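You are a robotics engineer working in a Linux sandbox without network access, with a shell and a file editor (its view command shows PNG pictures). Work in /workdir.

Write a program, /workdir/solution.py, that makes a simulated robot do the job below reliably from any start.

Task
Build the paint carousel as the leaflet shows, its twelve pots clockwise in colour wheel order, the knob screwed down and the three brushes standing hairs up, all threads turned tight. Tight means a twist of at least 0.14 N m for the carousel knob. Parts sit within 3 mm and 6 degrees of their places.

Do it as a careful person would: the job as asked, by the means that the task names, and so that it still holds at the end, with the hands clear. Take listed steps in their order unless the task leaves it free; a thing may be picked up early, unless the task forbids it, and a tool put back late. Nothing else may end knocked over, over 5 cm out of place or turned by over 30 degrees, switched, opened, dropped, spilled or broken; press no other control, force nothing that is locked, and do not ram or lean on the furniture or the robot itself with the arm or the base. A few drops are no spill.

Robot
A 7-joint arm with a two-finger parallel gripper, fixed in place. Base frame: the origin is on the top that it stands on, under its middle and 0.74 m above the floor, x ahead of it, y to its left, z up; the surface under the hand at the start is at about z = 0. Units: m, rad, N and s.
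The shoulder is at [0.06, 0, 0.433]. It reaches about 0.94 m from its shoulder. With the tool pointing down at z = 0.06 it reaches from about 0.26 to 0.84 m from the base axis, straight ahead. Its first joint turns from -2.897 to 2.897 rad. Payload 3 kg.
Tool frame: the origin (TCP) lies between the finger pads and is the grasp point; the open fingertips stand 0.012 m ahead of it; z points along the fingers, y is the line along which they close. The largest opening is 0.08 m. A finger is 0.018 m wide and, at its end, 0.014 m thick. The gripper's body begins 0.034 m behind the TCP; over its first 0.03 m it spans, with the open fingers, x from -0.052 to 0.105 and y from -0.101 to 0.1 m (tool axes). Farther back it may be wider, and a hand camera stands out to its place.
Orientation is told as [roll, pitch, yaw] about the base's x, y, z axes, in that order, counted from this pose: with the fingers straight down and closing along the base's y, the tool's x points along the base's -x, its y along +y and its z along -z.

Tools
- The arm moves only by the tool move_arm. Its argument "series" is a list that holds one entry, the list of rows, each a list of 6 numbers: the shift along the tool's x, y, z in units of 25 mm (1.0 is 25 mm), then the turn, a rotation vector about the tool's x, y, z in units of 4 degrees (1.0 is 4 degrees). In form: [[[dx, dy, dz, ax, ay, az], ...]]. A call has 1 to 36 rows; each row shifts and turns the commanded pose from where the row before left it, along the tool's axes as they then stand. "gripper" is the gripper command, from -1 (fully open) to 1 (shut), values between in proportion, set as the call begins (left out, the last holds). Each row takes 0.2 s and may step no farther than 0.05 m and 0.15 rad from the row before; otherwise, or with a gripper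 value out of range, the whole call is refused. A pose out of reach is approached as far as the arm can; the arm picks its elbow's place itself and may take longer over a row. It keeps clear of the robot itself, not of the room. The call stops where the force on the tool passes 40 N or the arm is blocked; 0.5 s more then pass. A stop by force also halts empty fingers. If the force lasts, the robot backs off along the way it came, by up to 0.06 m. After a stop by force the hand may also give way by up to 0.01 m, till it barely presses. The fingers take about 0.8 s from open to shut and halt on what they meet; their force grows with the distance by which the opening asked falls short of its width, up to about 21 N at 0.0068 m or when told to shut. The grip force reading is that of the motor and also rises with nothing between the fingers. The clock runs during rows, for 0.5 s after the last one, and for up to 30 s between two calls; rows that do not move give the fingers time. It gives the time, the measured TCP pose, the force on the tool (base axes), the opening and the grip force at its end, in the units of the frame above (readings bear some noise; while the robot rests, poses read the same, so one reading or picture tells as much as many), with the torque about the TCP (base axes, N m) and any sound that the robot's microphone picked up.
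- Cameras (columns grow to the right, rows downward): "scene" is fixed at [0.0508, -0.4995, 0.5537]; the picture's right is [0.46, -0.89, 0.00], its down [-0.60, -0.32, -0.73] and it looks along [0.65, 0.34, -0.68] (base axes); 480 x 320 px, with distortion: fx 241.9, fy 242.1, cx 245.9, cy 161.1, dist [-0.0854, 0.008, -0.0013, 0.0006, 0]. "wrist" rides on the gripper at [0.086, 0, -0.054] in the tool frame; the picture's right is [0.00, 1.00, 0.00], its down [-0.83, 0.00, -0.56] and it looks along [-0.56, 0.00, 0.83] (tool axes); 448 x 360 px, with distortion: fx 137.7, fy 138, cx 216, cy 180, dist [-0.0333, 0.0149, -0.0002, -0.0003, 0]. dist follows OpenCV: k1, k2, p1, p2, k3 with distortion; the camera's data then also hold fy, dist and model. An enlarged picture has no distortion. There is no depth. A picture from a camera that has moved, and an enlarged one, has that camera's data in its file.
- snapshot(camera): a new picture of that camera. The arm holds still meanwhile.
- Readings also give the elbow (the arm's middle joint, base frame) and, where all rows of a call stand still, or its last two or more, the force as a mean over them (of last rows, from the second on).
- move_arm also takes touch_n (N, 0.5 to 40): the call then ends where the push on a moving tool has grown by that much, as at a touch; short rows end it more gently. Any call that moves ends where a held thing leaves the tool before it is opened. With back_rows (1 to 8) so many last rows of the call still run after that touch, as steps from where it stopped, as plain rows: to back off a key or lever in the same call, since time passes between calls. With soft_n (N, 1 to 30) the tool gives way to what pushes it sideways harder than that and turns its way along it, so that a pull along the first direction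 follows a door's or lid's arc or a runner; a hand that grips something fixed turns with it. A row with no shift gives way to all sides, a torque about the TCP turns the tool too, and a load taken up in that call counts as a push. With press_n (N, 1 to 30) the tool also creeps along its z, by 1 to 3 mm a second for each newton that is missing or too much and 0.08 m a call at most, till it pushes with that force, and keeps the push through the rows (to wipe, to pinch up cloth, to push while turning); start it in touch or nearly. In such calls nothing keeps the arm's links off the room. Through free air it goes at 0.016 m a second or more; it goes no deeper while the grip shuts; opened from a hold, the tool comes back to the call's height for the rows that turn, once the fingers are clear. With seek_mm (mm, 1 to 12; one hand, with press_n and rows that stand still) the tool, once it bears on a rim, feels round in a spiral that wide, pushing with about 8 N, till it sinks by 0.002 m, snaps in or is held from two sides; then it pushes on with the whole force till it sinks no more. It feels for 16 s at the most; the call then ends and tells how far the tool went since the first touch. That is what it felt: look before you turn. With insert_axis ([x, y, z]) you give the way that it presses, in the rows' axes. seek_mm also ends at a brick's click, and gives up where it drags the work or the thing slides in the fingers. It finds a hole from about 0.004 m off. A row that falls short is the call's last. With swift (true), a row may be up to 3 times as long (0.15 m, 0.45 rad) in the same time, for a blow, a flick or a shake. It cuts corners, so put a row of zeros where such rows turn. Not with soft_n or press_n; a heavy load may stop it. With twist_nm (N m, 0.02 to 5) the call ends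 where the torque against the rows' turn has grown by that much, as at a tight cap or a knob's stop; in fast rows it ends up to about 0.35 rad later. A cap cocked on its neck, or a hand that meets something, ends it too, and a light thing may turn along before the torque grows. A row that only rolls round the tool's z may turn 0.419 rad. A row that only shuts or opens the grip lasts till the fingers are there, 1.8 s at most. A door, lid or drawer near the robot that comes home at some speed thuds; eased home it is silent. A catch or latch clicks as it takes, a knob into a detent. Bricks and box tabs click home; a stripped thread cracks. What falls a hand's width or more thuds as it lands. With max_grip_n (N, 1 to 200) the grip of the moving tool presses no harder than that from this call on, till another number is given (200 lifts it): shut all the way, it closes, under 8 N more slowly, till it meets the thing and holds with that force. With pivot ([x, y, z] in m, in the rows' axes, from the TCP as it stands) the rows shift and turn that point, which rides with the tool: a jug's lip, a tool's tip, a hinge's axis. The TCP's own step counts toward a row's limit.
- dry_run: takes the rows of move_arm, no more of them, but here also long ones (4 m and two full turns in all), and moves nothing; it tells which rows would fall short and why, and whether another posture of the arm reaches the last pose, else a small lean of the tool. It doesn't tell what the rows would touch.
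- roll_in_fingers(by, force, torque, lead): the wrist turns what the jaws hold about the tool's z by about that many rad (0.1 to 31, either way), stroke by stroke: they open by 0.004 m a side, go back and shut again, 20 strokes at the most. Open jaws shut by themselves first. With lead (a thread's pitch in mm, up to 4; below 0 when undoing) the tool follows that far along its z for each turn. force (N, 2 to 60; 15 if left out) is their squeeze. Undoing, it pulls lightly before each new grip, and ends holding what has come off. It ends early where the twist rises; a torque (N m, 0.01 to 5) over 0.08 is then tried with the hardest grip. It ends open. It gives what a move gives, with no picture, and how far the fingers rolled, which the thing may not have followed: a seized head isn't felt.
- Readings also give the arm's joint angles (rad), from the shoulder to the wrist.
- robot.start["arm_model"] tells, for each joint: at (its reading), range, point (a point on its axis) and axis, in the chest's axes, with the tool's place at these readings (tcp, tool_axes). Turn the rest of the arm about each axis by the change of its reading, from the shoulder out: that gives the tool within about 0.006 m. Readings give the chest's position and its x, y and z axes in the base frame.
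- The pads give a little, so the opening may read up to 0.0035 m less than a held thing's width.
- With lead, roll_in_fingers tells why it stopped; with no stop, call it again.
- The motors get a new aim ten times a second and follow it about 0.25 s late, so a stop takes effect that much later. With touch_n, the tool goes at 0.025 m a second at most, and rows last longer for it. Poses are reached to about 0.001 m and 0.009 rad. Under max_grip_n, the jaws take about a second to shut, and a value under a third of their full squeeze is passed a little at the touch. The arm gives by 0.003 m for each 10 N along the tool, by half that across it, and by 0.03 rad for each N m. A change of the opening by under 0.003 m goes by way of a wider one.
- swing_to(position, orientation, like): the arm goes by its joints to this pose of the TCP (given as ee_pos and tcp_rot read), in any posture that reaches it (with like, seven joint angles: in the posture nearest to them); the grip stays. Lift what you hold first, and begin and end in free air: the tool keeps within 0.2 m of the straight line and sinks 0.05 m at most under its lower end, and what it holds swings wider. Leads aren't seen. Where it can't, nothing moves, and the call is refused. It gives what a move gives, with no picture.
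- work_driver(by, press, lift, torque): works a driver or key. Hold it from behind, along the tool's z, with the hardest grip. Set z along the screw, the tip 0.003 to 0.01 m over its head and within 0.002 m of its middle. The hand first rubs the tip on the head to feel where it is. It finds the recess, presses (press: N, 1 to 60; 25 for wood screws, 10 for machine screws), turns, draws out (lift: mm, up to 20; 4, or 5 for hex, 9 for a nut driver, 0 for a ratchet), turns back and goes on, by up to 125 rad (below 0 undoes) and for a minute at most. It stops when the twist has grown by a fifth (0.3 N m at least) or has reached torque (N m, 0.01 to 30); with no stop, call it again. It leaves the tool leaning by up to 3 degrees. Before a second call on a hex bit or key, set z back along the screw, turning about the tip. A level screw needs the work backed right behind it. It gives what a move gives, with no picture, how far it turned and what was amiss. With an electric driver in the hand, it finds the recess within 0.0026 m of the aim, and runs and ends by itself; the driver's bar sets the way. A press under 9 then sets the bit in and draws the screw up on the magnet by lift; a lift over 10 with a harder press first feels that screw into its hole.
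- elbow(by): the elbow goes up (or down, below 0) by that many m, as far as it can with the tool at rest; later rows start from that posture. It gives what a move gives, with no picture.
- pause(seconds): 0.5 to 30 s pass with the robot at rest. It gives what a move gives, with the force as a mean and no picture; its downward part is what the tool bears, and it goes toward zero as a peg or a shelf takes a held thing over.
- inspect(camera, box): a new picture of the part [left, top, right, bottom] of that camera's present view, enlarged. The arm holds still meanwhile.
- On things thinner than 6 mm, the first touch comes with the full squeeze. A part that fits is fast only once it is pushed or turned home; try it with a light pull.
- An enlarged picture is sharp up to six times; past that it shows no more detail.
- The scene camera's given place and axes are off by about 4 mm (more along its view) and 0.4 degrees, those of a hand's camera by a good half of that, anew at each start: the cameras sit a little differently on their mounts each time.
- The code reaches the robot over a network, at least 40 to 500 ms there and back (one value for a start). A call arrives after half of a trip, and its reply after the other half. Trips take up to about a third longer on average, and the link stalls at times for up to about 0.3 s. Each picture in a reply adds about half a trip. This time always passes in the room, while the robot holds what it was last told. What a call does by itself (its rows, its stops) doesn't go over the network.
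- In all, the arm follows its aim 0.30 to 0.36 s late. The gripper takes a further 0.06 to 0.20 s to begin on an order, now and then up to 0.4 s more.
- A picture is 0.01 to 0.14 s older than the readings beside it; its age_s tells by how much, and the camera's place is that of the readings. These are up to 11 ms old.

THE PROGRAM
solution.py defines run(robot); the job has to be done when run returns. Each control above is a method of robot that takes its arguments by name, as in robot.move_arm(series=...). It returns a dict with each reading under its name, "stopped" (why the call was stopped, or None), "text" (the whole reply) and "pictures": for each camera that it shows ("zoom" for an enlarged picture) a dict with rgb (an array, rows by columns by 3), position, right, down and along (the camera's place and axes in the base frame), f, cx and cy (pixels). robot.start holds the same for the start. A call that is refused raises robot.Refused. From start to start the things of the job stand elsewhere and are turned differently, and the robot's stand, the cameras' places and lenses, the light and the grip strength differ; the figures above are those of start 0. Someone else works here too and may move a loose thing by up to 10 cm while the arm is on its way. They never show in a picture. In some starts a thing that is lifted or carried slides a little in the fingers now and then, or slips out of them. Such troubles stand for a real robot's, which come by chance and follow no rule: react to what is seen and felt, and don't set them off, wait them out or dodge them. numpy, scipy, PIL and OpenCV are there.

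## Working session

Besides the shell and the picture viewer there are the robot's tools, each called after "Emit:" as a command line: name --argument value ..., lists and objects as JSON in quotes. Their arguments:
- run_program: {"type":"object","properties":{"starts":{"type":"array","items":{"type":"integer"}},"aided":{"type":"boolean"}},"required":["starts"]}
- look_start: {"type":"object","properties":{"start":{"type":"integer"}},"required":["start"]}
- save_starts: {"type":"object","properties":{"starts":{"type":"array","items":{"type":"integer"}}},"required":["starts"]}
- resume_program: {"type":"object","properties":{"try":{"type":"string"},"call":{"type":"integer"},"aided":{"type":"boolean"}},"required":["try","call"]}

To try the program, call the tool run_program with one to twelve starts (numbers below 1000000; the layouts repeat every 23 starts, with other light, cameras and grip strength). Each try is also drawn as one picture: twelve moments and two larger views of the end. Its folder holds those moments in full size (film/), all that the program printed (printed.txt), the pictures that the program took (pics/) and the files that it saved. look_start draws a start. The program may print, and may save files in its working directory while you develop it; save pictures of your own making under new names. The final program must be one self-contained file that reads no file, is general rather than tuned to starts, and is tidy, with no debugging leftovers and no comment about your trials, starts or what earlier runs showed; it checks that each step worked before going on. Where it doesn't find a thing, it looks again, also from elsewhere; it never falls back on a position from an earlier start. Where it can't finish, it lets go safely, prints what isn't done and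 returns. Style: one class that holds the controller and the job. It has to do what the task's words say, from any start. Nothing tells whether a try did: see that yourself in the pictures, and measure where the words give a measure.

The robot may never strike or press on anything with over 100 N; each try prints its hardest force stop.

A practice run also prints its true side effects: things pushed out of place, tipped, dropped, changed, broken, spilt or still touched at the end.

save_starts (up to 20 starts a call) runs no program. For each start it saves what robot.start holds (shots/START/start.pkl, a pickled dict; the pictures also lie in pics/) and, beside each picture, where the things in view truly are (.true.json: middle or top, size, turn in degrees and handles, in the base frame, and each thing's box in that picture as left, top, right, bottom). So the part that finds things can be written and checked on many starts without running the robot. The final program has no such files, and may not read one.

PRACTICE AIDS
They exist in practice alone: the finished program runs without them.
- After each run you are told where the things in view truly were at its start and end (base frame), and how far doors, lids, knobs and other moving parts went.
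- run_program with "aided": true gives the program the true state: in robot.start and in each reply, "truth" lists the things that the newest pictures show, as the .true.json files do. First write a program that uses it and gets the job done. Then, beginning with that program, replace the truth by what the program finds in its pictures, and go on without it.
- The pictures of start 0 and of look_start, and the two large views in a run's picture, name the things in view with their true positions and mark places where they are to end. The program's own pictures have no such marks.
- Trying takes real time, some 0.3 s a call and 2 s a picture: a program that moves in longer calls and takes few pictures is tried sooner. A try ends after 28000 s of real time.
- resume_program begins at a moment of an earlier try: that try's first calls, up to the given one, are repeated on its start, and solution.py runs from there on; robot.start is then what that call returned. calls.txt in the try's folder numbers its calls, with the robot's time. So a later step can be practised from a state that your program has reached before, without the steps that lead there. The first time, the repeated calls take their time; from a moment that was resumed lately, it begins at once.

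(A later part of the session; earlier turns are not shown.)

Emit:
run_program --starts '[200,201,202,203,204,205,206,207,208,209,210,211]'

```text
start 200: the program ran to its end; ended at 1324 s after 766 calls; force stops 0; side effects: none; picture: runs/044_start200/film.png
truly, at the start (base frame, m): carousel foot middle [0.328, 0.474, 0.074], turned 7.0 degrees; bronze washer middle [0.196, 0.499, 0.014], turned -97.0 degrees; pot turntable middle [0.259, 0.781, 0.024], turned 14.0 degrees; red paint pot middle [0.551, 0.131, 0.023], turned 151.0 degrees; coral paint pot middle [0.479, -0.037, 0.023], turned -179.0 degrees; orange paint pot middle [0.294, 0.283, 0.023], turned 159.0 degrees; amber paint pot middle [0.422, -0.058, 0.023], turned 61.0 degrees; yellow paint pot middle [0.489, 0.049, 0.023], turned -47.0 degrees; lime paint pot middle [0.201, 0.392, 0.023], turned 114.0 degrees; green paint pot middle [0.475, 0.19, 0.023], turned -179.0 degrees; teal paint pot middle [0.222, 0.018, 0.023], turned -124.0 degrees; blue paint pot middle [0.312, 0.202, 0.023], turned -44.0 degrees; indigo paint pot middle [0.267, 0.09, 0.023], turned -112.0 degrees; violet paint pot middle [0.185, 0.291, 0.023], turned -36.0 degrees; magenta paint pot middle [0.209, 0.222, 0.023], turned -19.0 degrees; spacer sleeve middle [0.072, 0.41, 0.01], turned 82.0 degrees
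truly, at the end (base frame, m): pot turntable middle [0.327, 0.474, 0.051], turned -98.0 degrees; red paint pot middle [0.42, 0.511, 0.054], turned -155.0 degrees; coral paint pot middle [0.425, 0.459, 0.054], turned -112.0 degrees; orange paint pot middle [0.404, 0.412, 0.054], turned -143.0 degrees; amber paint pot middle [0.363, 0.381, 0.054], turned 138.0 degrees; yellow paint pot middle [0.312, 0.376, 0.054], turned -18.0 degrees; lime paint pot middle [0.264, 0.395, 0.054], turned 118.0 degrees; green paint pot middle [0.234, 0.435, 0.054], turned 123.0 degrees; teal paint pot middle [0.227, 0.489, 0.054], turned 16.0 degrees; blue paint pot middle [0.248, 0.536, 0.054], turned 19.0 degrees; indigo paint pot middle [0.29, 0.568, 0.054], turned -37.0 degrees; violet paint pot middle [0.342, 0.573, 0.054], turned -89.0 degrees; magenta paint pot middle [0.39, 0.552, 0.054], turned -105.0 degrees; brush block middle [0.327, 0.474, 0.115], turned -69.0 degrees; stencil brush middle [0.339, 0.489, 0.176], turned -38.0 degrees; stencil brush middle [0.334, 0.456, 0.176], turned -74.0 degrees
The carousel is built; the knob took 0.23 N m.

start 201: the program ran to its end; ended at 1327 s after 721 calls; force stops 0; side effects: none; picture: runs/044_start201/film.png
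truly, at the start (base frame, m): carousel foot middle [0.281, 0.405, 0.074], turned 174.0 degrees; bronze washer middle [0.295, 0.546, 0.014], turned -103.0 degrees; pot turntable middle [0.275, 0.794, 0.024], turned 101.0 degrees; red paint pot middle [0.333, -0.08, 0.023], turned 54.0 degrees; coral paint pot middle [0.32, 0.096, 0.023], turned 91.0 degrees; orange paint pot middle [0.052, 0.478, 0.023], turned -122.0 degrees; amber paint pot middle [0.545, 0.193, 0.023], turned -56.0 degrees; yellow paint pot middle [0.45, -0.006, 0.023], turned 138.0 degrees; lime paint pot middle [0.281, 0.026, 0.023], turned -96.0 degrees; green paint pot middle [0.411, 0.556, 0.023], turned -9.0 degrees; teal paint pot middle [0.453, 0.335, 0.023], turned -81.0 degrees; blue paint pot middle [0.123, 0.402, 0.023], turned 166.0 degrees; indigo paint pot middle [0.361, 0.169, 0.023], turned -64.0 degrees; violet paint pot middle [0.341, -0.003, 0.023], turned 89.0 degrees; magenta paint pot middle [0.25, 0.107, 0.023], turned 37.0 degrees; spacer sleeve middle [0.36, 0.236, 0.01], turned -115.0 degrees
truly, at the end (base frame, m): pot turntable middle [0.28, 0.404, 0.051], turned -56.0 degrees; red paint pot middle [0.369, 0.36, 0.054], turned 119.0 degrees; coral paint pot middle [0.335, 0.322, 0.054], turned 175.0 degrees; orange paint pot middle [0.285, 0.304, 0.054], turned 171.0 degrees; amber paint pot middle [0.235, 0.314, 0.054], turned 153.0 degrees; yellow paint pot middle [0.196, 0.348, 0.054], turned -166.0 degrees; lime paint pot middle [0.179, 0.398, 0.054], turned -68.0 degrees; green paint pot middle [0.189, 0.448, 0.054], turned -11.0 degrees; teal paint pot middle [0.224, 0.488, 0.054], turned -39.0 degrees; blue paint pot middle [0.274, 0.503, 0.054], turned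 -153.0 degrees; indigo paint pot middle [0.324, 0.493, 0.054], turned -77.0 degrees; violet paint pot middle [0.364, 0.459, 0.054], turned 43.0 degrees; magenta paint pot middle [0.379, 0.411, 0.054], turned 150.0 degrees; brush block middle [0.28, 0.405, 0.115], turned -57.0 degrees; stencil brush middle [0.29, 0.389, 0.176], turned -147.0 degrees; stencil brush middle [0.288, 0.421, 0.176], turned -6.0 degrees
The carousel is built; the knob took 0.25 N m.

start 202: the program ran to its end; ended at 1378 s after 716 calls; force stops 0; side effects: none; picture: runs/044_start202/film.png
truly, at the start (base frame, m): carousel foot middle [0.451, 0.058, 0.074], turned 94.0 degrees; bronze washer middle [0.499, 0.26, 0.014], turned -152.0 degrees; pot turntable middle [0.693, 0.398, 0.024], turned 120.0 degrees; red paint pot middle [0.239, -0.165, 0.023], turned -58.0 degrees; coral paint pot middle [0.295, -0.313, 0.023], turned -106.0 degrees; orange paint pot middle [0.24, -0.261, 0.023], turned 44.0 degrees; amber paint pot middle [0.313, -0.384, 0.023], turned -40.0 degrees; yellow paint pot middle [0.142, -0.232, 0.023], turned 102.0 degrees; lime paint pot middle [0.52, -0.317, 0.023], turned -177.0 degrees; green paint pot middle [0.466, -0.384, 0.023], turned 145.0 degrees; teal paint pot middle [0.368, -0.115, 0.023], turned -59.0 degrees; blue paint pot middle [0.459, -0.131, 0.023], turned -130.0 degrees; indigo paint pot middle [0.139, -0.33, 0.023], turned 30.0 degrees; violet paint pot middle [0.207, -0.052, 0.023], turned 152.0 degrees; magenta paint pot middle [0.306, -0.197, 0.023], turned 146.0 degrees; spacer sleeve middle [0.66, 0.137, 0.01], turned 79.0 degrees
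truly, at the end (base frame, m): pot turntable middle [0.451, 0.058, 0.051], turned -2.0 degrees; red paint pot middle [0.499, -0.03, 0.054], turned -64.0 degrees; coral paint pot middle [0.448, -0.041, 0.054], turned -39.0 degrees; orange paint pot middle [0.399, -0.027, 0.054], turned 91.0 degrees; amber paint pot middle [0.362, 0.011, 0.054], turned 4.0 degrees; yellow paint pot middle [0.35, 0.061, 0.054], turned -29.0 degrees; lime paint pot middle [0.364, 0.111, 0.054], turned -161.0 degrees; green paint pot middle [0.402, 0.146, 0.054], turned -136.0 degrees; teal paint pot middle [0.453, 0.159, 0.054], turned -40.0 degrees; blue paint pot middle [0.502, 0.143, 0.054], turned -63.0 degrees; indigo paint pot middle [0.538, 0.105, 0.054], turned -176.0 degrees; violet paint pot middle [0.55, 0.056, 0.054], turned 94.0 degrees; magenta paint pot middle [0.536, 0.007, 0.054], turned -135.0 degrees; brush block middle [0.451, 0.058, 0.115], turned -60.0 degrees; stencil brush middle [0.46, 0.042, 0.176], turned -92.0 degrees; stencil brush middle [0.46, 0.076, 0.176], turned -9.0 degrees
Setback: the block slipped out of the fingers
The carousel is built; the knob took 0.20 N m.

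start 203: the program ran to its end; ended at 331 s after 184 calls; force stops 0; side effects: none; picture: runs/044_start203/film.png
truly, at the start (base frame, m): carousel foot middle [0.299, 0.347, 0.074], turned 96.0 degrees; bronze washer middle [0.12, 0.246, 0.014], turned -9.0 degrees; pot turntable middle [-0.111, 0.349, 0.024], turned -95.0 degrees; red paint pot middle [0.661, 0.541, 0.023], turned -24.0 degrees; coral paint pot middle [0.714, 0.201, 0.023], turned 89.0 degrees; orange paint pot middle [0.287, 0.215, 0.023], turned 133.0 degrees; amber paint pot middle [0.427, 0.333, 0.023], turned -41.0 degrees; yellow paint pot middle [0.772, 0.158, 0.023], turned 9.0 degrees; lime paint pot middle [0.451, 0.204, 0.023], turned -106.0 degrees; green paint pot middle [0.174, 0.381, 0.023], turned 87.0 degrees; teal paint pot middle [0.595, 0.185, 0.023], turned 10.0 degrees; blue paint pot middle [0.539, 0.263, 0.023], turned -158.0 degrees; indigo paint pot middle [0.418, 0.442, 0.023], turned -111.0 degrees; violet paint pot middle [0.755, 0.496, 0.023], turned -9.0 degrees; magenta paint pot middle [0.746, 0.298, 0.023], turned -75.0 degrees; spacer sleeve middle [0.394, 0.103, 0.01], turned -79.0 degrees
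truly, at the end (base frame, m): carousel foot middle [0.299, 0.347, 0.074], turned 96.0 degrees; bronze washer middle [0.122, 0.273, 0.003], turned -56.0 degrees; pot turntable middle [-0.111, 0.349, 0.024], turned -95.0 degrees; red paint pot middle [0.661, 0.541, 0.023], turned -24.0 degrees; coral paint pot middle [0.714, 0.201, 0.023], turned 89.0 degrees; orange paint pot middle [0.287, 0.215, 0.023], turned 133.0 degrees; amber paint pot middle [0.427, 0.333, 0.023], turned -41.0 degrees; yellow paint pot middle [0.772, 0.158, 0.023], turned 9.0 degrees; lime paint pot middle [0.451, 0.204, 0.023], turned -106.0 degrees; green paint pot middle [0.174, 0.381, 0.023], turned 87.0 degrees; teal paint pot middle [0.595, 0.185, 0.023], turned 10.0 degrees; blue paint pot middle [0.539, 0.263, 0.023], turned -158.0 degrees; indigo paint pot middle [0.418, 0.442, 0.023], turned -111.0 degrees; violet paint pot middle [0.755, 0.496, 0.023], turned -9.0 degrees; magenta paint pot middle [0.746, 0.298, 0.023], turned -75.0 degrees; spacer sleeve middle [0.394, 0.103, 0.01], turned -79.0 degrees
Setback: the washer slipped out of the fingers
Setback: the hand cannot get at the washer
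Setback: the hand cannot get at the washer
Setback: the hand cannot get at the washer
Setback: the hand cannot get at the washer
Setback: the hand cannot get at the washer
Not done: washer, turntable, red, coral, orange, amber, yellow, lime, green, teal, blue, indigo, violet, magenta, sleeve, block, knob, brush 1, brush 2, brush 3.

start 204: the program ran to its end; ended at 1424 s after 754 calls; force stops 0; side effects: none; picture: runs/044_start204/film.png
truly, at the start (base frame, m): carousel foot middle [0.278, 0.377, 0.074], turned 8.0 degrees; bronze washer middle [0.173, 0.166, 0.014], turned -5.0 degrees; pot turntable middle [-0.095, 0.326, 0.024], turned -91.0 degrees; red paint pot middle [0.678, 0.418, 0.023], turned 176.0 degrees; coral paint pot middle [0.401, 0.335, 0.023], turned 146.0 degrees; orange paint pot middle [0.476, 0.184, 0.023], turned -172.0 degrees; amber paint pot middle [0.516, 0.349, 0.023], turned 92.0 degrees; yellow paint pot middle [0.673, 0.332, 0.023], turned 46.0 degrees; lime paint pot middle [0.385, 0.18, 0.023], turned 79.0 degrees; green paint pot middle [0.734, 0.372, 0.023], turned 82.0 degrees; teal paint pot middle [0.808, 0.276, 0.023], turned 175.0 degrees; blue paint pot middle [0.317, 0.208, 0.023], turned 178.0 degrees; indigo paint pot middle [0.644, 0.139, 0.023], turned 71.0 degrees; violet paint pot middle [0.421, 0.249, 0.023], turned -108.0 degrees; magenta paint pot middle [0.598, 0.538, 0.023], turned -133.0 degrees; spacer sleeve middle [0.342, 0.26, 0.01], turned 165.0 degrees
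truly, at the end (base frame, m): carousel foot middle [0.278, 0.377, 0.074], turned 8.0 degrees; pot turntable middle [0.279, 0.376, 0.051], turned -98.0 degrees; red paint pot middle [0.242, 0.47, 0.054], turned -69.0 degrees; coral paint pot middle [0.294, 0.475, 0.054], turned -105.0 degrees; orange paint pot middle [0.342, 0.455, 0.054], turned -73.0 degrees; amber paint pot middle [0.371, 0.413, 0.054], turned 145.0 degrees; yellow paint pot middle [0.377, 0.361, 0.054], turned 96.0 degrees; lime paint pot middle [0.358, 0.315, 0.054], turned 76.0 degrees; green paint pot middle [0.316, 0.284, 0.054], turned 115.0 degrees; teal paint pot middle [0.264, 0.277, 0.054], turned -130.0 degrees; blue paint pot middle [0.217, 0.298, 0.054], turned 29.0 degrees; indigo paint pot middle [0.186, 0.339, 0.054], turned 161.0 degrees; violet paint pot middle [0.181, 0.392, 0.054], turned -81.0 degrees; magenta paint pot middle [0.201, 0.438, 0.054], turned -105.0 degrees; spacer sleeve middle [0.279, 0.377, 0.085], turned 128.0 degrees; brush block middle [0.278, 0.377, 0.115], turned -25.0 degrees
Setback: the hand touched something on its way in
The carousel is built; the knob took 0.22 N m.

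start 205: the program ran to its end; ended at 1417 s after 777 calls; force stops 0; side effects: none; picture: runs/044_start205/film.png
truly, at the start (base frame, m): carousel foot middle [0.6, 0.09, 0.074], turned -67.0 degrees; bronze washer middle [0.474, 0.289, 0.014], turned -153.0 degrees; pot turntable middle [0.666, 0.396, 0.024], turned 38.0 degrees; red paint pot middle [0.197, -0.155, 0.023], turned -56.0 degrees; coral paint pot middle [0.41, -0.113, 0.023], turned -71.0 degrees; orange paint pot middle [0.114, -0.222, 0.023], turned -66.0 degrees; amber paint pot middle [0.507, -0.025, 0.023], turned -120.0 degrees; yellow paint pot middle [0.335, 0.024, 0.023], turned 127.0 degrees; lime paint pot middle [0.277, -0.193, 0.023], turned -137.0 degrees; green paint pot middle [0.422, -0.353, 0.023], turned -118.0 degrees; teal paint pot middle [0.441, 0.026, 0.023], turned 11.0 degrees; blue paint pot middle [0.466, 0.175, 0.023], turned 12.0 degrees; indigo paint pot middle [0.299, -0.116, 0.023], turned -26.0 degrees; violet paint pot middle [0.424, 0.232, 0.023], turned 165.0 degrees; magenta paint pot middle [0.132, -0.309, 0.023], turned -70.0 degrees; spacer sleeve middle [0.288, 0.084, 0.01], turned -21.0 degrees
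truly, at the end (base frame, m): pot turntable middle [0.6, 0.09, 0.051], turned -126.0 degrees; red paint pot middle [0.542, 0.008, 0.054], turned -57.0 degrees; coral paint pot middle [0.509, 0.049, 0.054], turned -43.0 degrees; orange paint pot middle [0.5, 0.099, 0.054], turned 84.0 degrees; amber paint pot middle [0.518, 0.148, 0.054], turned -167.0 degrees; yellow paint pot middle [0.559, 0.182, 0.054], turned 98.0 degrees; lime paint pot middle [0.611, 0.188, 0.054], turned -126.0 degrees; green paint pot middle [0.658, 0.171, 0.054], turned 147.0 degrees; teal paint pot middle [0.691, 0.131, 0.054], turned -13.0 degrees; blue paint pot middle [0.699, 0.08, 0.054], turned -20.0 degrees; indigo paint pot middle [0.682, 0.031, 0.054], turned -118.0 degrees; violet paint pot middle [0.641, -0.001, 0.054], turned 62.0 degrees; magenta paint pot middle [0.589, -0.011, 0.054], turned -14.0 degrees; brush block middle [0.6, 0.089, 0.115], turned 130.0 degrees; stencil brush middle [0.62, 0.092, 0.176], turned -5.0 degrees; stencil brush middle [0.593, 0.071, 0.176], turned -113.0 degrees
The carousel is built; the knob took 0.22 N m.

start 206: the program ran to its end; ended at 2106 s after 1246 calls; force stops 0; side effects: none; picture: runs/044_start206/film.png
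truly, at the start (base frame, m): carousel foot middle [0.393, 0.293, 0.074], turned 4.0 degrees; bronze washer middle [0.324, 0.493, 0.014], turned -125.0 degrees; pot turntable middle [0.314, 0.676, 0.024], turned -93.0 degrees; red paint pot middle [0.187, 0.132, 0.023], turned -147.0 degrees; coral paint pot middle [0.19, -0.199, 0.023], turned -102.0 degrees; orange paint pot middle [0.163, 0.3, 0.023], turned 54.0 degrees; amber paint pot middle [0.262, -0.027, 0.023], turned -13.0 degrees; yellow paint pot middle [0.5, -0.102, 0.023], turned -44.0 degrees; lime paint pot middle [0.233, 0.343, 0.023], turned 150.0 degrees; green paint pot middle [0.507, -0.011, 0.023], turned 39.0 degrees; teal paint pot middle [0.435, -0.078, 0.023], turned -158.0 degrees; blue paint pot middle [0.343, 0.145, 0.023], turned -106.0 degrees; indigo paint pot middle [0.265, 0.083, 0.023], turned 100.0 degrees; violet paint pot middle [0.267, 0.229, 0.023], turned 2.0 degrees; magenta paint pot middle [0.431, -0.162, 0.023], turned -151.0 degrees; spacer sleeve middle [0.23, 0.284, 0.01], turned -71.0 degrees
truly, at the end (base frame, m): pot turntable middle [0.392, 0.294, 0.051], turned -161.0 degrees; red paint pot middle [0.486, 0.326, 0.054], turned 24.0 degrees; coral paint pot middle [0.491, 0.274, 0.054], turned 31.0 degrees; orange paint pot middle [0.468, 0.229, 0.054], turned 43.0 degrees; amber paint pot middle [0.425, 0.199, 0.054], turned 163.0 degrees; yellow paint pot middle [0.373, 0.195, 0.054], turned 46.0 degrees; lime paint pot middle [0.328, 0.219, 0.054], turned 154.0 degrees; green paint pot middle [0.296, 0.262, 0.054], turned 156.0 degrees; teal paint pot middle [0.294, 0.313, 0.054], turned -107.0 degrees; blue paint pot middle [0.317, 0.36, 0.054],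 turned -79.0 degrees; indigo paint pot middle [0.36, 0.388, 0.054], turned 166.0 degrees; violet paint pot middle [0.412, 0.392, 0.054], turned 12.0 degrees; magenta paint pot middle [0.459, 0.369, 0.054], turned -150.0 degrees; brush block middle [0.392, 0.294, 0.115], turned 21.0 degrees; stencil brush middle [0.377, 0.306, 0.176], turned 54.0 degrees; stencil brush middle [0.39, 0.274, 0.176], turned -153.0 degrees
Setback: the blue slipped out of the fingers
Setback: the coral is not where it was
The carousel is built; the knob took 0.21 N m.

start 207: the program ran to its end; ended at 1575 s after 836 calls; force stops 0; side effects: none; picture: runs/044_start207/film.png
truly, at the start (base frame, m): carousel foot middle [0.583, 0.042, 0.074], turned 143.0 degrees; bronze washer middle [0.498, 0.292, 0.014], turned -122.0 degrees; pot turntable middle [0.681, 0.431, 0.024], turned 63.0 degrees; red paint pot middle [0.452, -0.007, 0.023], turned -112.0 degrees; coral paint pot middle [0.126, -0.32, 0.023], turned 92.0 degrees; orange paint pot middle [0.337, 0.085, 0.023], turned -108.0 degrees; amber paint pot middle [0.257, -0.402, 0.023], turned 137.0 degrees; yellow paint pot middle [0.301, -0.244, 0.023], turned 110.0 degrees; lime paint pot middle [0.301, 0.022, 0.023], turned -151.0 degrees; green paint pot middle [0.48, -0.108, 0.023], turned 104.0 degrees; teal paint pot middle [0.351, -0.118, 0.023], turned -89.0 degrees; blue paint pot middle [0.341, -0.038, 0.023], turned 6.0 degrees; indigo paint pot middle [0.369, -0.199, 0.023], turned -98.0 degrees; violet paint pot middle [0.252, -0.101, 0.023], turned 42.0 degrees; magenta paint pot middle [0.452, -0.386, 0.023], turned -83.0 degrees; spacer sleeve middle [0.445, 0.145, 0.01], turned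 120.0 degrees
truly, at the end (base frame, m): pot turntable middle [0.583, 0.043, 0.051], turned -174.0 degrees; red paint pot middle [0.673, 0.003, 0.054], turned -80.0 degrees; coral paint pot middle [0.641, -0.037, 0.054], turned -115.0 degrees; orange paint pot middle [0.593, -0.056, 0.054], turned -101.0 degrees; amber paint pot middle [0.542, -0.048, 0.054], turned -133.0 degrees; yellow paint pot middle [0.502, -0.015, 0.054], turned 175.0 degrees; lime paint pot middle [0.484, 0.032, 0.054], turned -95.0 degrees; green paint pot middle [0.491, 0.084, 0.054], turned 163.0 degrees; teal paint pot middle [0.523, 0.125, 0.054], turned -35.0 degrees; blue paint pot middle [0.572, 0.143, 0.054], turned 38.0 degrees; indigo paint pot middle [0.624, 0.135, 0.054], turned -30.0 degrees; violet paint pot middle [0.664, 0.102, 0.054], turned 85.0 degrees; magenta paint pot middle [0.683, 0.053, 0.054], turned -70.0 degrees; brush block middle [0.583, 0.043, 0.115], turned -170.0 degrees; stencil brush middle [0.59, 0.062, 0.176], turned -50.0 degrees; stencil brush middle [0.564, 0.039, 0.176], turned 140.0 degrees
Setback: the amber slipped out of the fingers
Setback: the arm was held up
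Setback: the lime slipped out of the fingers
Setback: the magenta slipped out of the fingers
The carousel is built; the knob took 0.27 N m.

start 208: the program ran to its end; ended at 1486 s after 773 calls; force stops 0; side effects: none; picture: runs/044_start208/film.png
truly, at the start (base frame, m): carousel foot middle [0.34, 0.492, 0.074], turned -4.0 degrees; bronze washer middle [0.21, 0.558, 0.014], turned -92.0 degrees; pot turntable middle [0.257, 0.755, 0.024], turned 103.0 degrees; red paint pot middle [0.516, -0.036, 0.023], turned 104.0 degrees; coral paint pot middle [0.582, 0.071, 0.023], turned 12.0 degrees; orange paint pot middle [0.314, 0.347, 0.023], turned -114.0 degrees; amber paint pot middle [0.353, 0.237, 0.023], turned 22.0 degrees; yellow paint pot middle [0.204, 0.152, 0.023], turned 98.0 degrees; lime paint pot middle [0.372, 0.157, 0.023], turned 153.0 degrees; green paint pot middle [0.259, 0.27, 0.023], turned 176.0 degrees; teal paint pot middle [0.335, -0.017, 0.023], turned -42.0 degrees; blue paint pot middle [0.383, -0.096, 0.023], turned 179.0 degrees; indigo paint pot middle [0.428, 0.237, 0.023], turned -67.0 degrees; violet paint pot middle [0.398, -0.004, 0.023], turned -158.0 degrees; magenta paint pot middle [0.251, -0.023, 0.023], turned -18.0 degrees; spacer sleeve middle [0.175, 0.483, 0.01], turned 82.0 degrees
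truly, at the end (base frame, m): pot turntable middle [0.339, 0.493, 0.051], turned -24.0 degrees; red paint pot middle [0.431, 0.454, 0.054], turned 160.0 degrees; coral paint pot middle [0.398, 0.413, 0.054], turned -57.0 degrees; orange paint pot middle [0.351, 0.394, 0.054], turned -148.0 degrees; amber paint pot middle [0.299, 0.402, 0.054], turned 15.0 degrees; yellow paint pot middle [0.259, 0.434, 0.054], turned -128.0 degrees; lime paint pot middle [0.239, 0.481, 0.054], turned -161.0 degrees; green paint pot middle [0.247, 0.533, 0.054], turned -164.0 degrees; teal paint pot middle [0.279, 0.574, 0.054], turned 14.0 degrees; blue paint pot middle [0.328, 0.593, 0.054], turned -127.0 degrees; indigo paint pot middle [0.379, 0.584, 0.054], turned -57.0 degrees; violet paint pot middle [0.419, 0.552, 0.054], turned -139.0 degrees; magenta paint pot middle [0.438, 0.503, 0.054], turned 107.0 degrees; brush block middle [0.339, 0.493, 0.115], turned 49.0 degrees; stencil brush middle [0.345, 0.475, 0.176], turned -83.0 degrees; stencil brush middle [0.352, 0.507, 0.176], turned -23.0 degrees
The carousel is built; the knob took 0.21 N m.

start 209: the program ran to its end; ended at 1337 s after 716 calls; force stops 0; side effects: cw brush1 is still touched; picture: runs/044_start209/film.png
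truly, at the start (base frame, m): carousel foot middle [0.4, 0.297, 0.074], turned -107.0 degrees; bronze washer middle [0.196, 0.144, 0.014], turned -11.0 degrees; pot turntable middle [-0.092, 0.32, 0.024], turned 11.0 degrees; red paint pot middle [0.544, 0.561, 0.023], turned 26.0 degrees; coral paint pot middle [0.71, 0.367, 0.023], turned -25.0 degrees; orange paint pot middle [0.619, 0.375, 0.023], turned 82.0 degrees; amber paint pot middle [0.422, 0.442, 0.023], turned 84.0 degrees; yellow paint pot middle [0.385, 0.075, 0.023], turned -65.0 degrees; lime paint pot middle [0.492, 0.165, 0.023], turned 34.0 degrees; green paint pot middle [0.798, 0.355, 0.023], turned -35.0 degrees; teal paint pot middle [0.618, 0.095, 0.023], turned 9.0 degrees; blue paint pot middle [0.358, 0.141, 0.023], turned -145.0 degrees; indigo paint pot middle [0.62, 0.608, 0.023], turned 78.0 degrees; violet paint pot middle [0.783, 0.263, 0.023], turned 57.0 degrees; magenta paint pot middle [0.557, 0.295, 0.023], turned -69.0 degrees; spacer sleeve middle [0.253, 0.403, 0.01], turned 39.0 degrees
truly, at the end (base frame, m): pot turntable middle [0.399, 0.297, 0.051], turned -48.0 degrees; red paint pot middle [0.429, 0.392, 0.054], turned 70.0 degrees; coral paint pot middle [0.473, 0.365, 0.054], turned -8.0 degrees; orange paint pot middle [0.497, 0.319, 0.054], turned 113.0 degrees; amber paint pot middle [0.494, 0.267, 0.054], turned 68.0 degrees; yellow paint pot middle [0.466, 0.224, 0.054], turned -61.0 degrees; lime paint pot middle [0.42, 0.2, 0.054], turned 112.0 degrees; green paint pot middle [0.369, 0.202, 0.054], turned 148.0 degrees; teal paint pot middle [0.326, 0.231, 0.054], turned -6.0 degrees; blue paint pot middle [0.302, 0.275, 0.054], turned -98.0 degrees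; indigo paint pot middle [0.303, 0.328, 0.054], turned 124.0 degrees; violet paint pot middle [0.332, 0.372, 0.054], turned 66.0 degrees; magenta paint pot middle [0.379, 0.396, 0.054], turned -101.0 degrees; brush block middle [0.4, 0.297, 0.115], turned 102.0 degrees; stencil brush middle [0.572, 0.464, 0.08], turned -8.0 degrees; stencil brush middle [0.403, 0.278, 0.263], turned 155.0 degrees
Setback: the hand cannot leave the brush 2 as it now holds it
solution.py:681: RuntimeWarning: Mean of empty slice.
  width = max(1., width * view.f / np.linalg.norm(points.mean((0, 1)) - view.position))
  ret = um.true_divide(
.0) /io/opencv/modules/imgproc/src/imgwarp.cpp:1703: error: (-215:Assertion failed) !_map1.empty() in function 'remap'

start 210: the program ran to its end; ended at 1637 s after 866 calls; force stops 0; side effects: none; picture: runs/044_start210/film.png
truly, at the start (base frame, m): carousel foot middle [0.381, 0.389, 0.074], turned -161.0 degrees; bronze washer middle [0.147, 0.455, 0.014], turned -70.0 degrees; pot turntable middle [0.276, 0.714, 0.024], turned -118.0 degrees; red paint pot middle [0.604, 0.117, 0.023], turned -26.0 degrees; coral paint pot middle [0.344, -0.139, 0.023], turned 176.0 degrees; orange paint pot middle [0.414, 0.256, 0.023], turned 31.0 degrees; amber paint pot middle [0.215, 0.277, 0.023], turned 19.0 degrees; yellow paint pot middle [0.203, 0.341, 0.023], turned -58.0 degrees; lime paint pot middle [0.24, 0.43, 0.023], turned -153.0 degrees; green paint pot middle [0.178, 0.125, 0.023], turned -108.0 degrees; teal paint pot middle [0.589, -0.075, 0.023], turned -36.0 degrees; blue paint pot middle [0.431, 0.184, 0.023], turned -96.0 degrees; indigo paint pot middle [0.381, 0.064, 0.023], turned -96.0 degrees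; violet paint pot middle [0.282, -0.044, 0.023], turned 85.0 degrees; magenta paint pot middle [0.276, 0.243, 0.023], turned 103.0 degrees; spacer sleeve middle [0.373, 0.123, 0.01], turned 120.0 degrees
truly, at the end (base frame, m): pot turntable middle [0.381, 0.39, 0.051], turned 66.0 degrees; red paint pot middle [0.393, 0.29, 0.054], turned -41.0 degrees; coral paint pot middle [0.341, 0.299, 0.054], turned -137.0 degrees; orange paint pot middle [0.301, 0.331, 0.054], turned -40.0 degrees; amber paint pot middle [0.282, 0.379, 0.054], turned -121.0 degrees; yellow paint pot middle [0.289, 0.43, 0.054], turned -152.0 degrees; lime paint pot middle [0.322, 0.471, 0.054], turned -84.0 degrees; green paint pot middle [0.369, 0.49, 0.054], turned -93.0 degrees; teal paint pot middle [0.421, 0.482, 0.054], turned -17.0 degrees; blue paint pot middle [0.461, 0.449, 0.054], turned -85.0 degrees; indigo paint pot middle [0.48, 0.402, 0.054], turned 173.0 degrees; violet paint pot middle [0.473, 0.35, 0.054], turned 69.0 degrees; magenta paint pot middle [0.439, 0.31, 0.054], turned -111.0 degrees; brush block middle [0.381, 0.389, 0.115], turned -45.0 degrees; stencil brush middle [0.385, 0.408, 0.176], turned 27.0 degrees; stencil brush middle [0.362, 0.384, 0.176], turned 141.0 degrees
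Setback: the indigo does not sit properly in the hand
The carousel is built; the knob took 0.23 N m.

start 211: the program ran to its end; ended at 1421 s after 829 calls; force stops 0; side effects: none; picture: runs/044_start211/film.png
truly, at the start (base frame, m): carousel foot middle [0.476, -0.34, 0.074], turned 93.0 degrees; bronze washer middle [0.511, -0.174, 0.014], turned 178.0 degrees; pot turntable middle [0.772, -0.188, 0.024], turned 32.0 degrees; red paint pot middle [0.301, -0.454, 0.023], turned -18.0 degrees; coral paint pot middle [0.025, -0.266, 0.023], turned 47.0 degrees; orange paint pot middle [0.121, -0.332, 0.023], turned 114.0 degrees; amber paint pot middle [0.333, -0.316, 0.023], turned 8.0 degrees; yellow paint pot middle [0.101, -0.576, 0.023], turned 67.0 degrees; lime paint pot middle [0.287, -0.138, 0.023], turned -114.0 degrees; green paint pot middle [0.002, -0.629, 0.023], turned 92.0 degrees; teal paint pot middle [0.017, -0.35, 0.023], turned 7.0 degrees; blue paint pot middle [0.264, -0.314, 0.023], turned -129.0 degrees; indigo paint pot middle [0.085, -0.203, 0.023], turned -21.0 degrees; violet paint pot middle [0.328, -0.388, 0.023], turned 163.0 degrees; magenta paint pot middle [0.001, -0.541, 0.023], turned 10.0 degrees; spacer sleeve middle [0.388, -0.161, 0.01], turned 164.0 degrees
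truly, at the end (base frame, m): pot turntable middle [0.477, -0.34, 0.051], turned -85.0 degrees; red paint pot middle [0.436, -0.431, 0.054], turned -8.0 degrees; coral paint pot middle [0.396, -0.397, 0.054], turned 166.0 degrees; orange paint pot middle [0.377, -0.35, 0.054], turned 143.0 degrees; amber paint pot middle [0.387, -0.299, 0.054], turned -14.0 degrees; yellow paint pot middle [0.419, -0.26, 0.054], turned 92.0 degrees; lime paint pot middle [0.468, -0.24, 0.054], turned -22.0 degrees; green paint pot middle [0.519, -0.248, 0.054], turned 175.0 degrees; teal paint pot middle [0.558, -0.282, 0.054], turned 71.0 degrees; blue paint pot middle [0.577, -0.331, 0.054], turned -124.0 degrees; indigo paint pot middle [0.568, -0.382, 0.054], turned 12.0 degrees; violet paint pot middle [0.535, -0.422, 0.054], turned 173.0 degrees; magenta paint pot middle [0.486, -0.439, 0.054], turned -166.0 degrees; brush block middle [0.477, -0.34, 0.115], turned 62.0 degrees; stencil brush middle [0.487, -0.356, 0.176], turned -114.0 degrees; stencil brush middle [0.458, -0.34, 0.176], turned 180.0 degrees
Setback: the orange is not where it was
Setback: the sleeve slipped out of the fingers
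Setback: the arm was held up
The carousel is built; the knob took 0.23 N m.
```

```bash
cd /workdir; grep -a -n "step washer" runs/044_start203/log.txt | head; sed -n '/> step washer/,$p' runs/044_start203/log.txt | cut -c1-230 | grep -av "fit fit_part" | head -150
```

```text
206:  > step washer loose
283:  > step washer lost
333:  > step washer loose
379:  > step washer lost
425:  > step washer loose
476:  > step washer lost
523:  > step washer loose
569:  > step washer lost
617:  > step washer loose
664:  > step washer lost
  > step washer loose
    > mount washer
      > place_for washer
        > measure_post
          > look_down [0.3   0.344] 0.3000
            > travel [0.2379 0.3396 0.2198 3.2116 0.35  ] [[[[0.2922 0.1751 0.1145 3.0197 0.351 ]],arr(9, 5),[[0.2379 0.3396 0.2198 3.2116 0.35  ]]],[ 1.058  -0.0278  0.0006  2.7877 -1.0225  0.3423 -1.1864]]
              #35 move_arm t=56 rows=2 {} [0.2923, 0.1759, 0.1135] F [0.6, -0.1, -0.2] T [0.03, -0.02, -0.03] w 0.0801 0.1  
              #36 move_arm t=59 rows=10 {} [0.2389, 0.3405, 0.2209] F [-0.1, 0.3, 0.2] T [0.02, 0.01, 0.01] w 0.0801 0.1  
              > swing [0.2379 0.3396 0.2198 3.2116 0.35  ] [ 1.058  -0.0278  0.0006  2.7877 -1.0225  0.3423 -1.1864]
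                #37 swing_to t=61 rows=  [0.2374, 0.34, 0.2196] F [-0.7, 0.4, -0.5] T [-0.01, 0.0, -0.03] w 0.0801 0.1  
                #38 pause t=62 rows= {seconds:0.5000} [0.2374, 0.34, 0.2196] F [0.03, 0.03, -0.3] T [0.05, 0.02, 0.01] w 0.0801 0.1  
              < swing True  
          > follow_moves
            #39 inspect [0, 0, 448, 360]
            > find_parts [view] [11] [[-0.001   0.0431],[0.599  0.6431]] 0.6000
            < find_parts {orange:[0.287  0.2171],amber:[0.425  0.3331],lime:[0.449  0.2051],green:[0.177  0.3811],indigo:[0.417  0.4391],sleeve:[0.393  0.1031],block:[0.355  0.1691],knob:[0.185  0.2891]}  
          < follow_moves False  
          #40 inspect [179, 115, 253, 175]
          fit sight_post [0.2987 0.3463] support 0.90
        < measure_post  [0.2987 0.3463] 
      < place_for [[0.2987 0.3463],0.0220,0.1470]  
      > take washer fn
        > plan_move washer [7] fn
        < plan_move plan([0.1204 0.2451 0.0185 1.2192 0.72  ] cost 1.11 z 0.012 tilt 0.00 n3/3)  
        #41 move_arm t=66 rows=3 {gripper:-0.7000} [0.2374, 0.3399, 0.2195] F [-0.03, 0.09, 0.0] T [0.0, 0.0, 0.0] w 0.0684 0.1  
        > travel [0.1273 0.2638 0.0833 1.2192 0.72  ]
          #42 move_arm t=71 rows=20 {} [0.1275, 0.2636, 0.0899] F [-0.1, -0.3, 0.6] T [0.0, -0.01, 0.01] w 0.0684 0.0  
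          #43 move_arm t=72 rows=2 {} [0.1275, 0.2636, 0.084] F [0.6, -0.9, -0.3] T [0.0, 0.03, 0.02] w 0.0684 0.1  
        > follow_moves
          #44 inspect [0, 0, 448, 360]
          > find_parts [view] [10] [[-0.1819 -0.0634],[0.4181 0.5366]] 0.6000
          < find_parts {orange:[0.2861 0.2146],amber:[0.1201 0.2446],sleeve:[0.1601 0.2606],knob:[0.1821 0.2866]}  
        < follow_moves False  
        > measure_part washer
          #45 inspect [171, 170, 261, 242]
          > locate [view] [washer]
          < locate washer@[0.1207 0.2455] z0.0120 t0.00 f-1.94 s0.76  
          > locate [view] [washer@[0.1207 0.2455] z0.0120 t0.00 f-1.94 s0.76]
          < locate washer@[0.1207 0.2455] z0.0120 t0.00 f-2.43 s0.76  
        #46 move_arm t=75 rows=2 {} [0.1275, 0.2636, 0.0832] F [0.2, 0.9, 0.6] T [0.0, 0.01, 0.0] w 0.0684 0.1  
        #47 move_arm t=78 rows=6 {touch_n:4.0000} [0.1279, 0.2638, 0.0346] F [0.3, 0.3, 0.3] T [0.01, 0.01, 0.02] w 0.0684 0.1  
        #48 move_arm t=80 rows=3 {touch_n:4.0000} [0.1204, 0.2455, 0.0345] F [-0.1, -0.7, 1.1] T [0.01, 0.02, 0.02] w 0.0684 0.1  
        #49 move_arm t=82 rows=3 {touch_n:4.0000} [0.1206, 0.2453, 0.0182] F [-0.2, -0.4, 0.5] T [0.0, 0.02, 0.0] w 0.0684 0.0  
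        #50 move_arm t=84 rows=3 {gripper:1.0000} [0.1206, 0.2453, 0.0182] F [-0.1, 0.02, 0.14] T [0.01, 0.01, 0.03] w 0.0511 29.6  
        > learn_hold True
          #51 inspect [148, 189, 284, 298]
          fit search_hold [0.0002 0.0003 0.0062 0.726 ] support 0.82
          fit search_hold [0.0002 0.0003 0.0062 0.726 ] support 0.82
          fit search_hold [0.0002 0.0003 0.0062 0.726 ] support 0.81
          fit search_hold [-0.0002  0.0001  0.0062  0.726 ] support 0.74
          fit search_hold [0.0002 0.0003 0.0062 0.726 ] support 0.83
        < learn_hold  hold([0.0002 0.0003 0.0062] 0.726) 
        #52 move_arm t=87 rows=4 {} [0.1209, 0.2459, 0.0353] F [0.9, 0.2, -0.3] T [-0.01, -0.01, 0.03] w 0.0511 30.0  
        #53 move_arm t=88 rows=2 {} [0.1211, 0.2453, 0.0534] F [-0.2, 0.6, -0.4] T [0.0, -0.01, 0.0] w 0.0511 30.2  
        #54 move_arm t=90 rows=2 {} [0.1281, 0.2653, 0.056] F [0.4, -0.6, -0.9] T [0.02, 0.01, 0.02] w 0.0511 29.3  
        #55 move_arm t=92 rows=3 {} [0.1275, 0.2633, 0.0828] F [-0.6, 0.1, -0.4] T [-0.01, -0.02, 0.01] w 0.0 17.2 STOP stopped in row 3: the held thing left the tool; the commande {'stopped in row 3': 'the held thing left the too
      ! take RuntimeError('the washer slipped out of the fingers')
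    ! mount RuntimeError('the washer slipped out of the fingers')
  ! step RuntimeError('the washer slipped out of the fingers')
  > recover
    #56 move_arm t=94 rows=2 {} [0.128, 0.2642, 0.0827] F [-0.4, -0.2, -0.4] T [-0.03, -0.02, 0.04] w 0.0 16.8  
    > measure_post
      > look_down [0.2987 0.3463] 0.3000
        > travel [0.334  0.3975 0.2198 0.9673 0.35  ] [[[[0.128  0.2642 0.099  1.218  0.723 ]
 [0.128  0.2642 0.1153 1.218  0.723 ]],arr(12, 5),[[0.334  0.3975 0.2198 0.9673 0.35  ]]],[0.9674 0.3235 0.     2.1892 0.     0.9789 0.0002]]
          #57 move_arm t=95 rows=3 {} [0.127, 0.2638, 0.116] F [0.5, 0.1, -0.2] T [-0.01, -0.02, -0.02] w 0.0 16.9  
          #58 move_arm t=99 rows=13 {} [0.3346, 0.3972, 0.2197] F [-0.5, 0.5, -1.0] T [0.0, 0.01, 0.0] w 0.0 16.9  
      > follow_moves
        #59 inspect [0, 0, 448, 360]
        > find_parts [view] [10] [[-0.0005  0.0455],[0.5995 0.6455]] 0.6000
        < find_parts {orange:[0.2875 0.2155],amber:[0.4255 0.3295],lime:[0.4495 0.2035],green:[0.1755 0.3795],teal:[0.5835 0.1895],blue:[0.5355 0.2615],sleeve:[0.3935 0.1015],block:[0.3555 0.1675],knob:[0.1835 0.2875]}  
      < follow_moves False  
      #60 inspect [179, 115, 254, 175]
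      fit sight_post [0.2988 0.3464] support 0.87
    < measure_post  [0.2988 0.3464] 
  > step washer lost
    > find washer
      > sits washer [0.1207 0.2455] 0.0120
        > look_down [0.1207 0.2455] 0.1799 0 0.1200 None
          > travel [0.1612 0.2987 0.1659 3.5782 0.    ] [[[[0.3346 0.3972 0.2197 0.963  0.351 ]],arr(24, 5),[[0.1612 0.2987 0.1659 3.5782 0.    ]]],[ 1.2443  0.0537 -0.      2.9672 -0.0001  0.1208 -2.3337]]
            #61 move_arm t=106 rows=25 {} [0.1609, 0.2975, 0.1669] F [0.0, -0.3, -0.6] T [0.0, -0.02, 0.0] w 0.0 16.7  
            > swing [0.1612 0.2987 0.1659 3.5782 0.    ] [ 1.2443  0.0537 -0.      2.9672 -0.0001  0.1208 -2.3337]
              #62 swing_to t=108 rows=  [0.1612, 0.2986, 0.1662] F [1.1, -0.1, -1.4] T [0.02, 0.03, 0.03] w 0.0 16.2  
              #63 pause t=110 rows= {seconds:0.5000} [0.1612, 0.2985, 0.1661] F [-0.17, -0.04, -0.25] T [0.0, -0.03, 0.02] w 0.0 16.6  
            < swing True  
        #64 inspect [196, 153, 271, 213]
        > locate [view] [washer] 0.0065 False
        > look_down [0.1207 0.2455] 0.1799 0 0.1200 1.4971
          > travel [0.1723 0.3126 0.1659 2.8282 0.    ] [[[[0.1612 0.2985 0.1661 3.5812 0.    ]],arr(7, 5),[[0.1723 0.3126 0.1659 2.8282 0.    ]]],[ 1.226   0.0818 -0.      2.917  -0.0001  0.1428 -1.602 ]]
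            #65 move_arm t=113 rows=8 {} [0.173, 0.3127, 0.1659] F [-0.8, 0.4, -0.2] T [0.01, 0.02, -0.03] w 0.0 16.8  
        #66 inspect [224, 137, 303, 200]
        > locate [view] [washer] 0.0065 False
      < sits False  
      > look_down [0.1275 0.2633] 0.3300 0.3500 0.0000 None
        > travel [0.0751 0.297  0.2498 2.5698 0.35  ] [[[[0.173  0.3127 0.1659 2.822  0.002 ]],arr(6, 5),[[0.0751 0.297  0.2498 2.5698 0.35  ]]],[ 1.6272 -0.278   0.0031  2.8934 -0.4034  0.78   -0.6151]]
          #67 move_arm t=116 rows=7 {} [0.0729, 0.295, 0.2497] F [-1.0, -0.5, -0.3] T [0.04, -0.01, 0.03] w 0.0 16.8  
          #68 move_arm t=118 rows=2 {} [0.077, 0.2974, 0.2506] F [-0.2, 0.1, 0.8] T [0.0, 0.0, -0.02] w 0.0 16.4  
      #69 inspect [0, 0, 448, 360]
      #70 inspect [123, 71, 310, 221]
      > blobs [view,view] washer 0.0200 [[-0.356 -0.124],[0.912 0.712]]
      < blobs [rec,rec]  
      > examine washer [0.1183 0.2782]
        > look_down [0.1183 0.2782] 0.1733 0.3500 0
          > travel [0.0739 0.3219 0.0931 2.3642 0.35  ] [[[[0.077  0.2974 0.2506 2.566  0.349 ]],arr(7, 5),[[0.0739 0.3219 0.0931 2.3642 0.35  ]]],[ 1.5433  0.3873 -0.013   2.6824 -0.697   0.3986 -0.1457]]
            #71 move_arm t=121 rows=8 {} [0.0732, 0.3234, 0.094] F [0.2, 0.2, -0.5] T [0.0, -0.03, 0.02] w 0.0 16.6  
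        #72 inspect [163, 100, 271, 187]
        > blobs [view] washer 0.0025 [[0.0675 0.2274],[0.1691 0.329 ]] 0.0010
        < blobs [rec]  
        > look_down [0.1227 0.2721] 0.1733 0 0.1100
          > travel [0.1556 0.3099 0.1593 3.0944 0.    ] [[[[0.0732 0.3234 0.094  2.3657 0.351 ]],arr(8, 5),[[0.1556 0.3099 0.1593 3.0944 0.    ]]],[ 1.2716  0.0995 -0.      2.9351 -0.0001  0.107  -1.8226]]
            #73 move_arm t=125 rows=9 {} [0.1565, 0.3111, 0.1573] F [0.1, -0.8, -0.1] T [0.01, 0.03, 0.0] w 0.0 17.0  
            > swing [0.1556 0.3099 0.1593 3.0944 0.    ] [ 1.2716  0.0995 -0.      2.9351 -0.0001  0.107  -1.8226]
              #74 swing_to t=127 rows=  [0.1556, 0.3101, 0.1591] F [-0.6, 0.1, -0.4] T [-0.01, -0.01, -0.01] w 0.0 16.8  
              #75 pause t=128 rows= {seconds:0.5000} [0.1556, 0.3101, 0.1592] F [0.25, 0.05, -0.21] T [0.02, -0.01, 0.01] w 0.0 17.0  
            < swing True  
        #76 inspect [201, 137, 275, 197]
        > locate [view,view] [washer,washer] 0.0120 True
        < locate washer@[0.1224 0.2722] z0.0000 t0.00 f-1.47 s0.78  
        > is_overturned view washer
        < is_overturned False  
      < examine True  
  > step washer loose
    > mount washer
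      > place_for washer
        > measure_post
          > look_down [0.2988 0.3464] 0.3000
            > travel [0.242  0.372  0.2198 2.7173 0.35  ] [[[[ 0.1556  0.3101  0.1592  3.098  -0.001 ]],arr(6, 5),[[0.242  0.372  0.2198 2.7173 0.35  ]]],[ 1.1745  0.0663 -0.0015  2.6286 -0.6914  0.5675 -0.9331]]
              #77 move_arm t=132 rows=7 {} [0.2419, 0.3709, 0.2204] F [0.2, -0.4, -0.1] T [-0.03, 0.02, 0.03] w 0.0 16.8  
          > follow_moves
            #78 inspect [0, 0, 448, 360]
            > find_parts [view] [11] [[-0.002   0.0444],[0.598  0.6444]] 0.6000
            < find_parts {washer:[0.124  0.2724],orange:[0.288  0.2164],amber:[0.426  0.3324],lime:[0.444  0.2084],indigo:[0.416  0.4384],sleeve:[0.394  0.1024],block:[0.356  0.1704],knob:[0.184  0.2884]}  
          < follow_moves False  
          #79 inspect [178, 116, 253, 176]
          fit sight_post [0.2986 0.3464] support 0.87
        < measure_post  [0.2986 0.3464] 
      < place_for [[0.2986 0.3464],0.0220,0.1470]  
      > take washer fn
        > plan_move washer [7] fn
      < take False  
      > move_aside washer
        > take washer fn
          > plan_move washer [14] fn
          > plan_tight washer fn
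            > wriggle_out [ 0.1224  0.2722  0.0133  4.2914 -0.05  ] 0.0680 None []
            < wriggle_out [5]  
            > wriggle_out [ 0.1224  0.2722  0.0163  4.2914 -0.05  ] 0.0520 arr(40, 3) [washer]
            > wriggle_out [ 0.1224  0.2722  0.0137  4.2914 -0.1   ] 0.0680 None []
            < wriggle_out [5]  
            > wriggle_out [ 0.1224  0.2722  0.0167  4.2914 -0.1   ] 0.0520 arr(40, 3) [washer]
```

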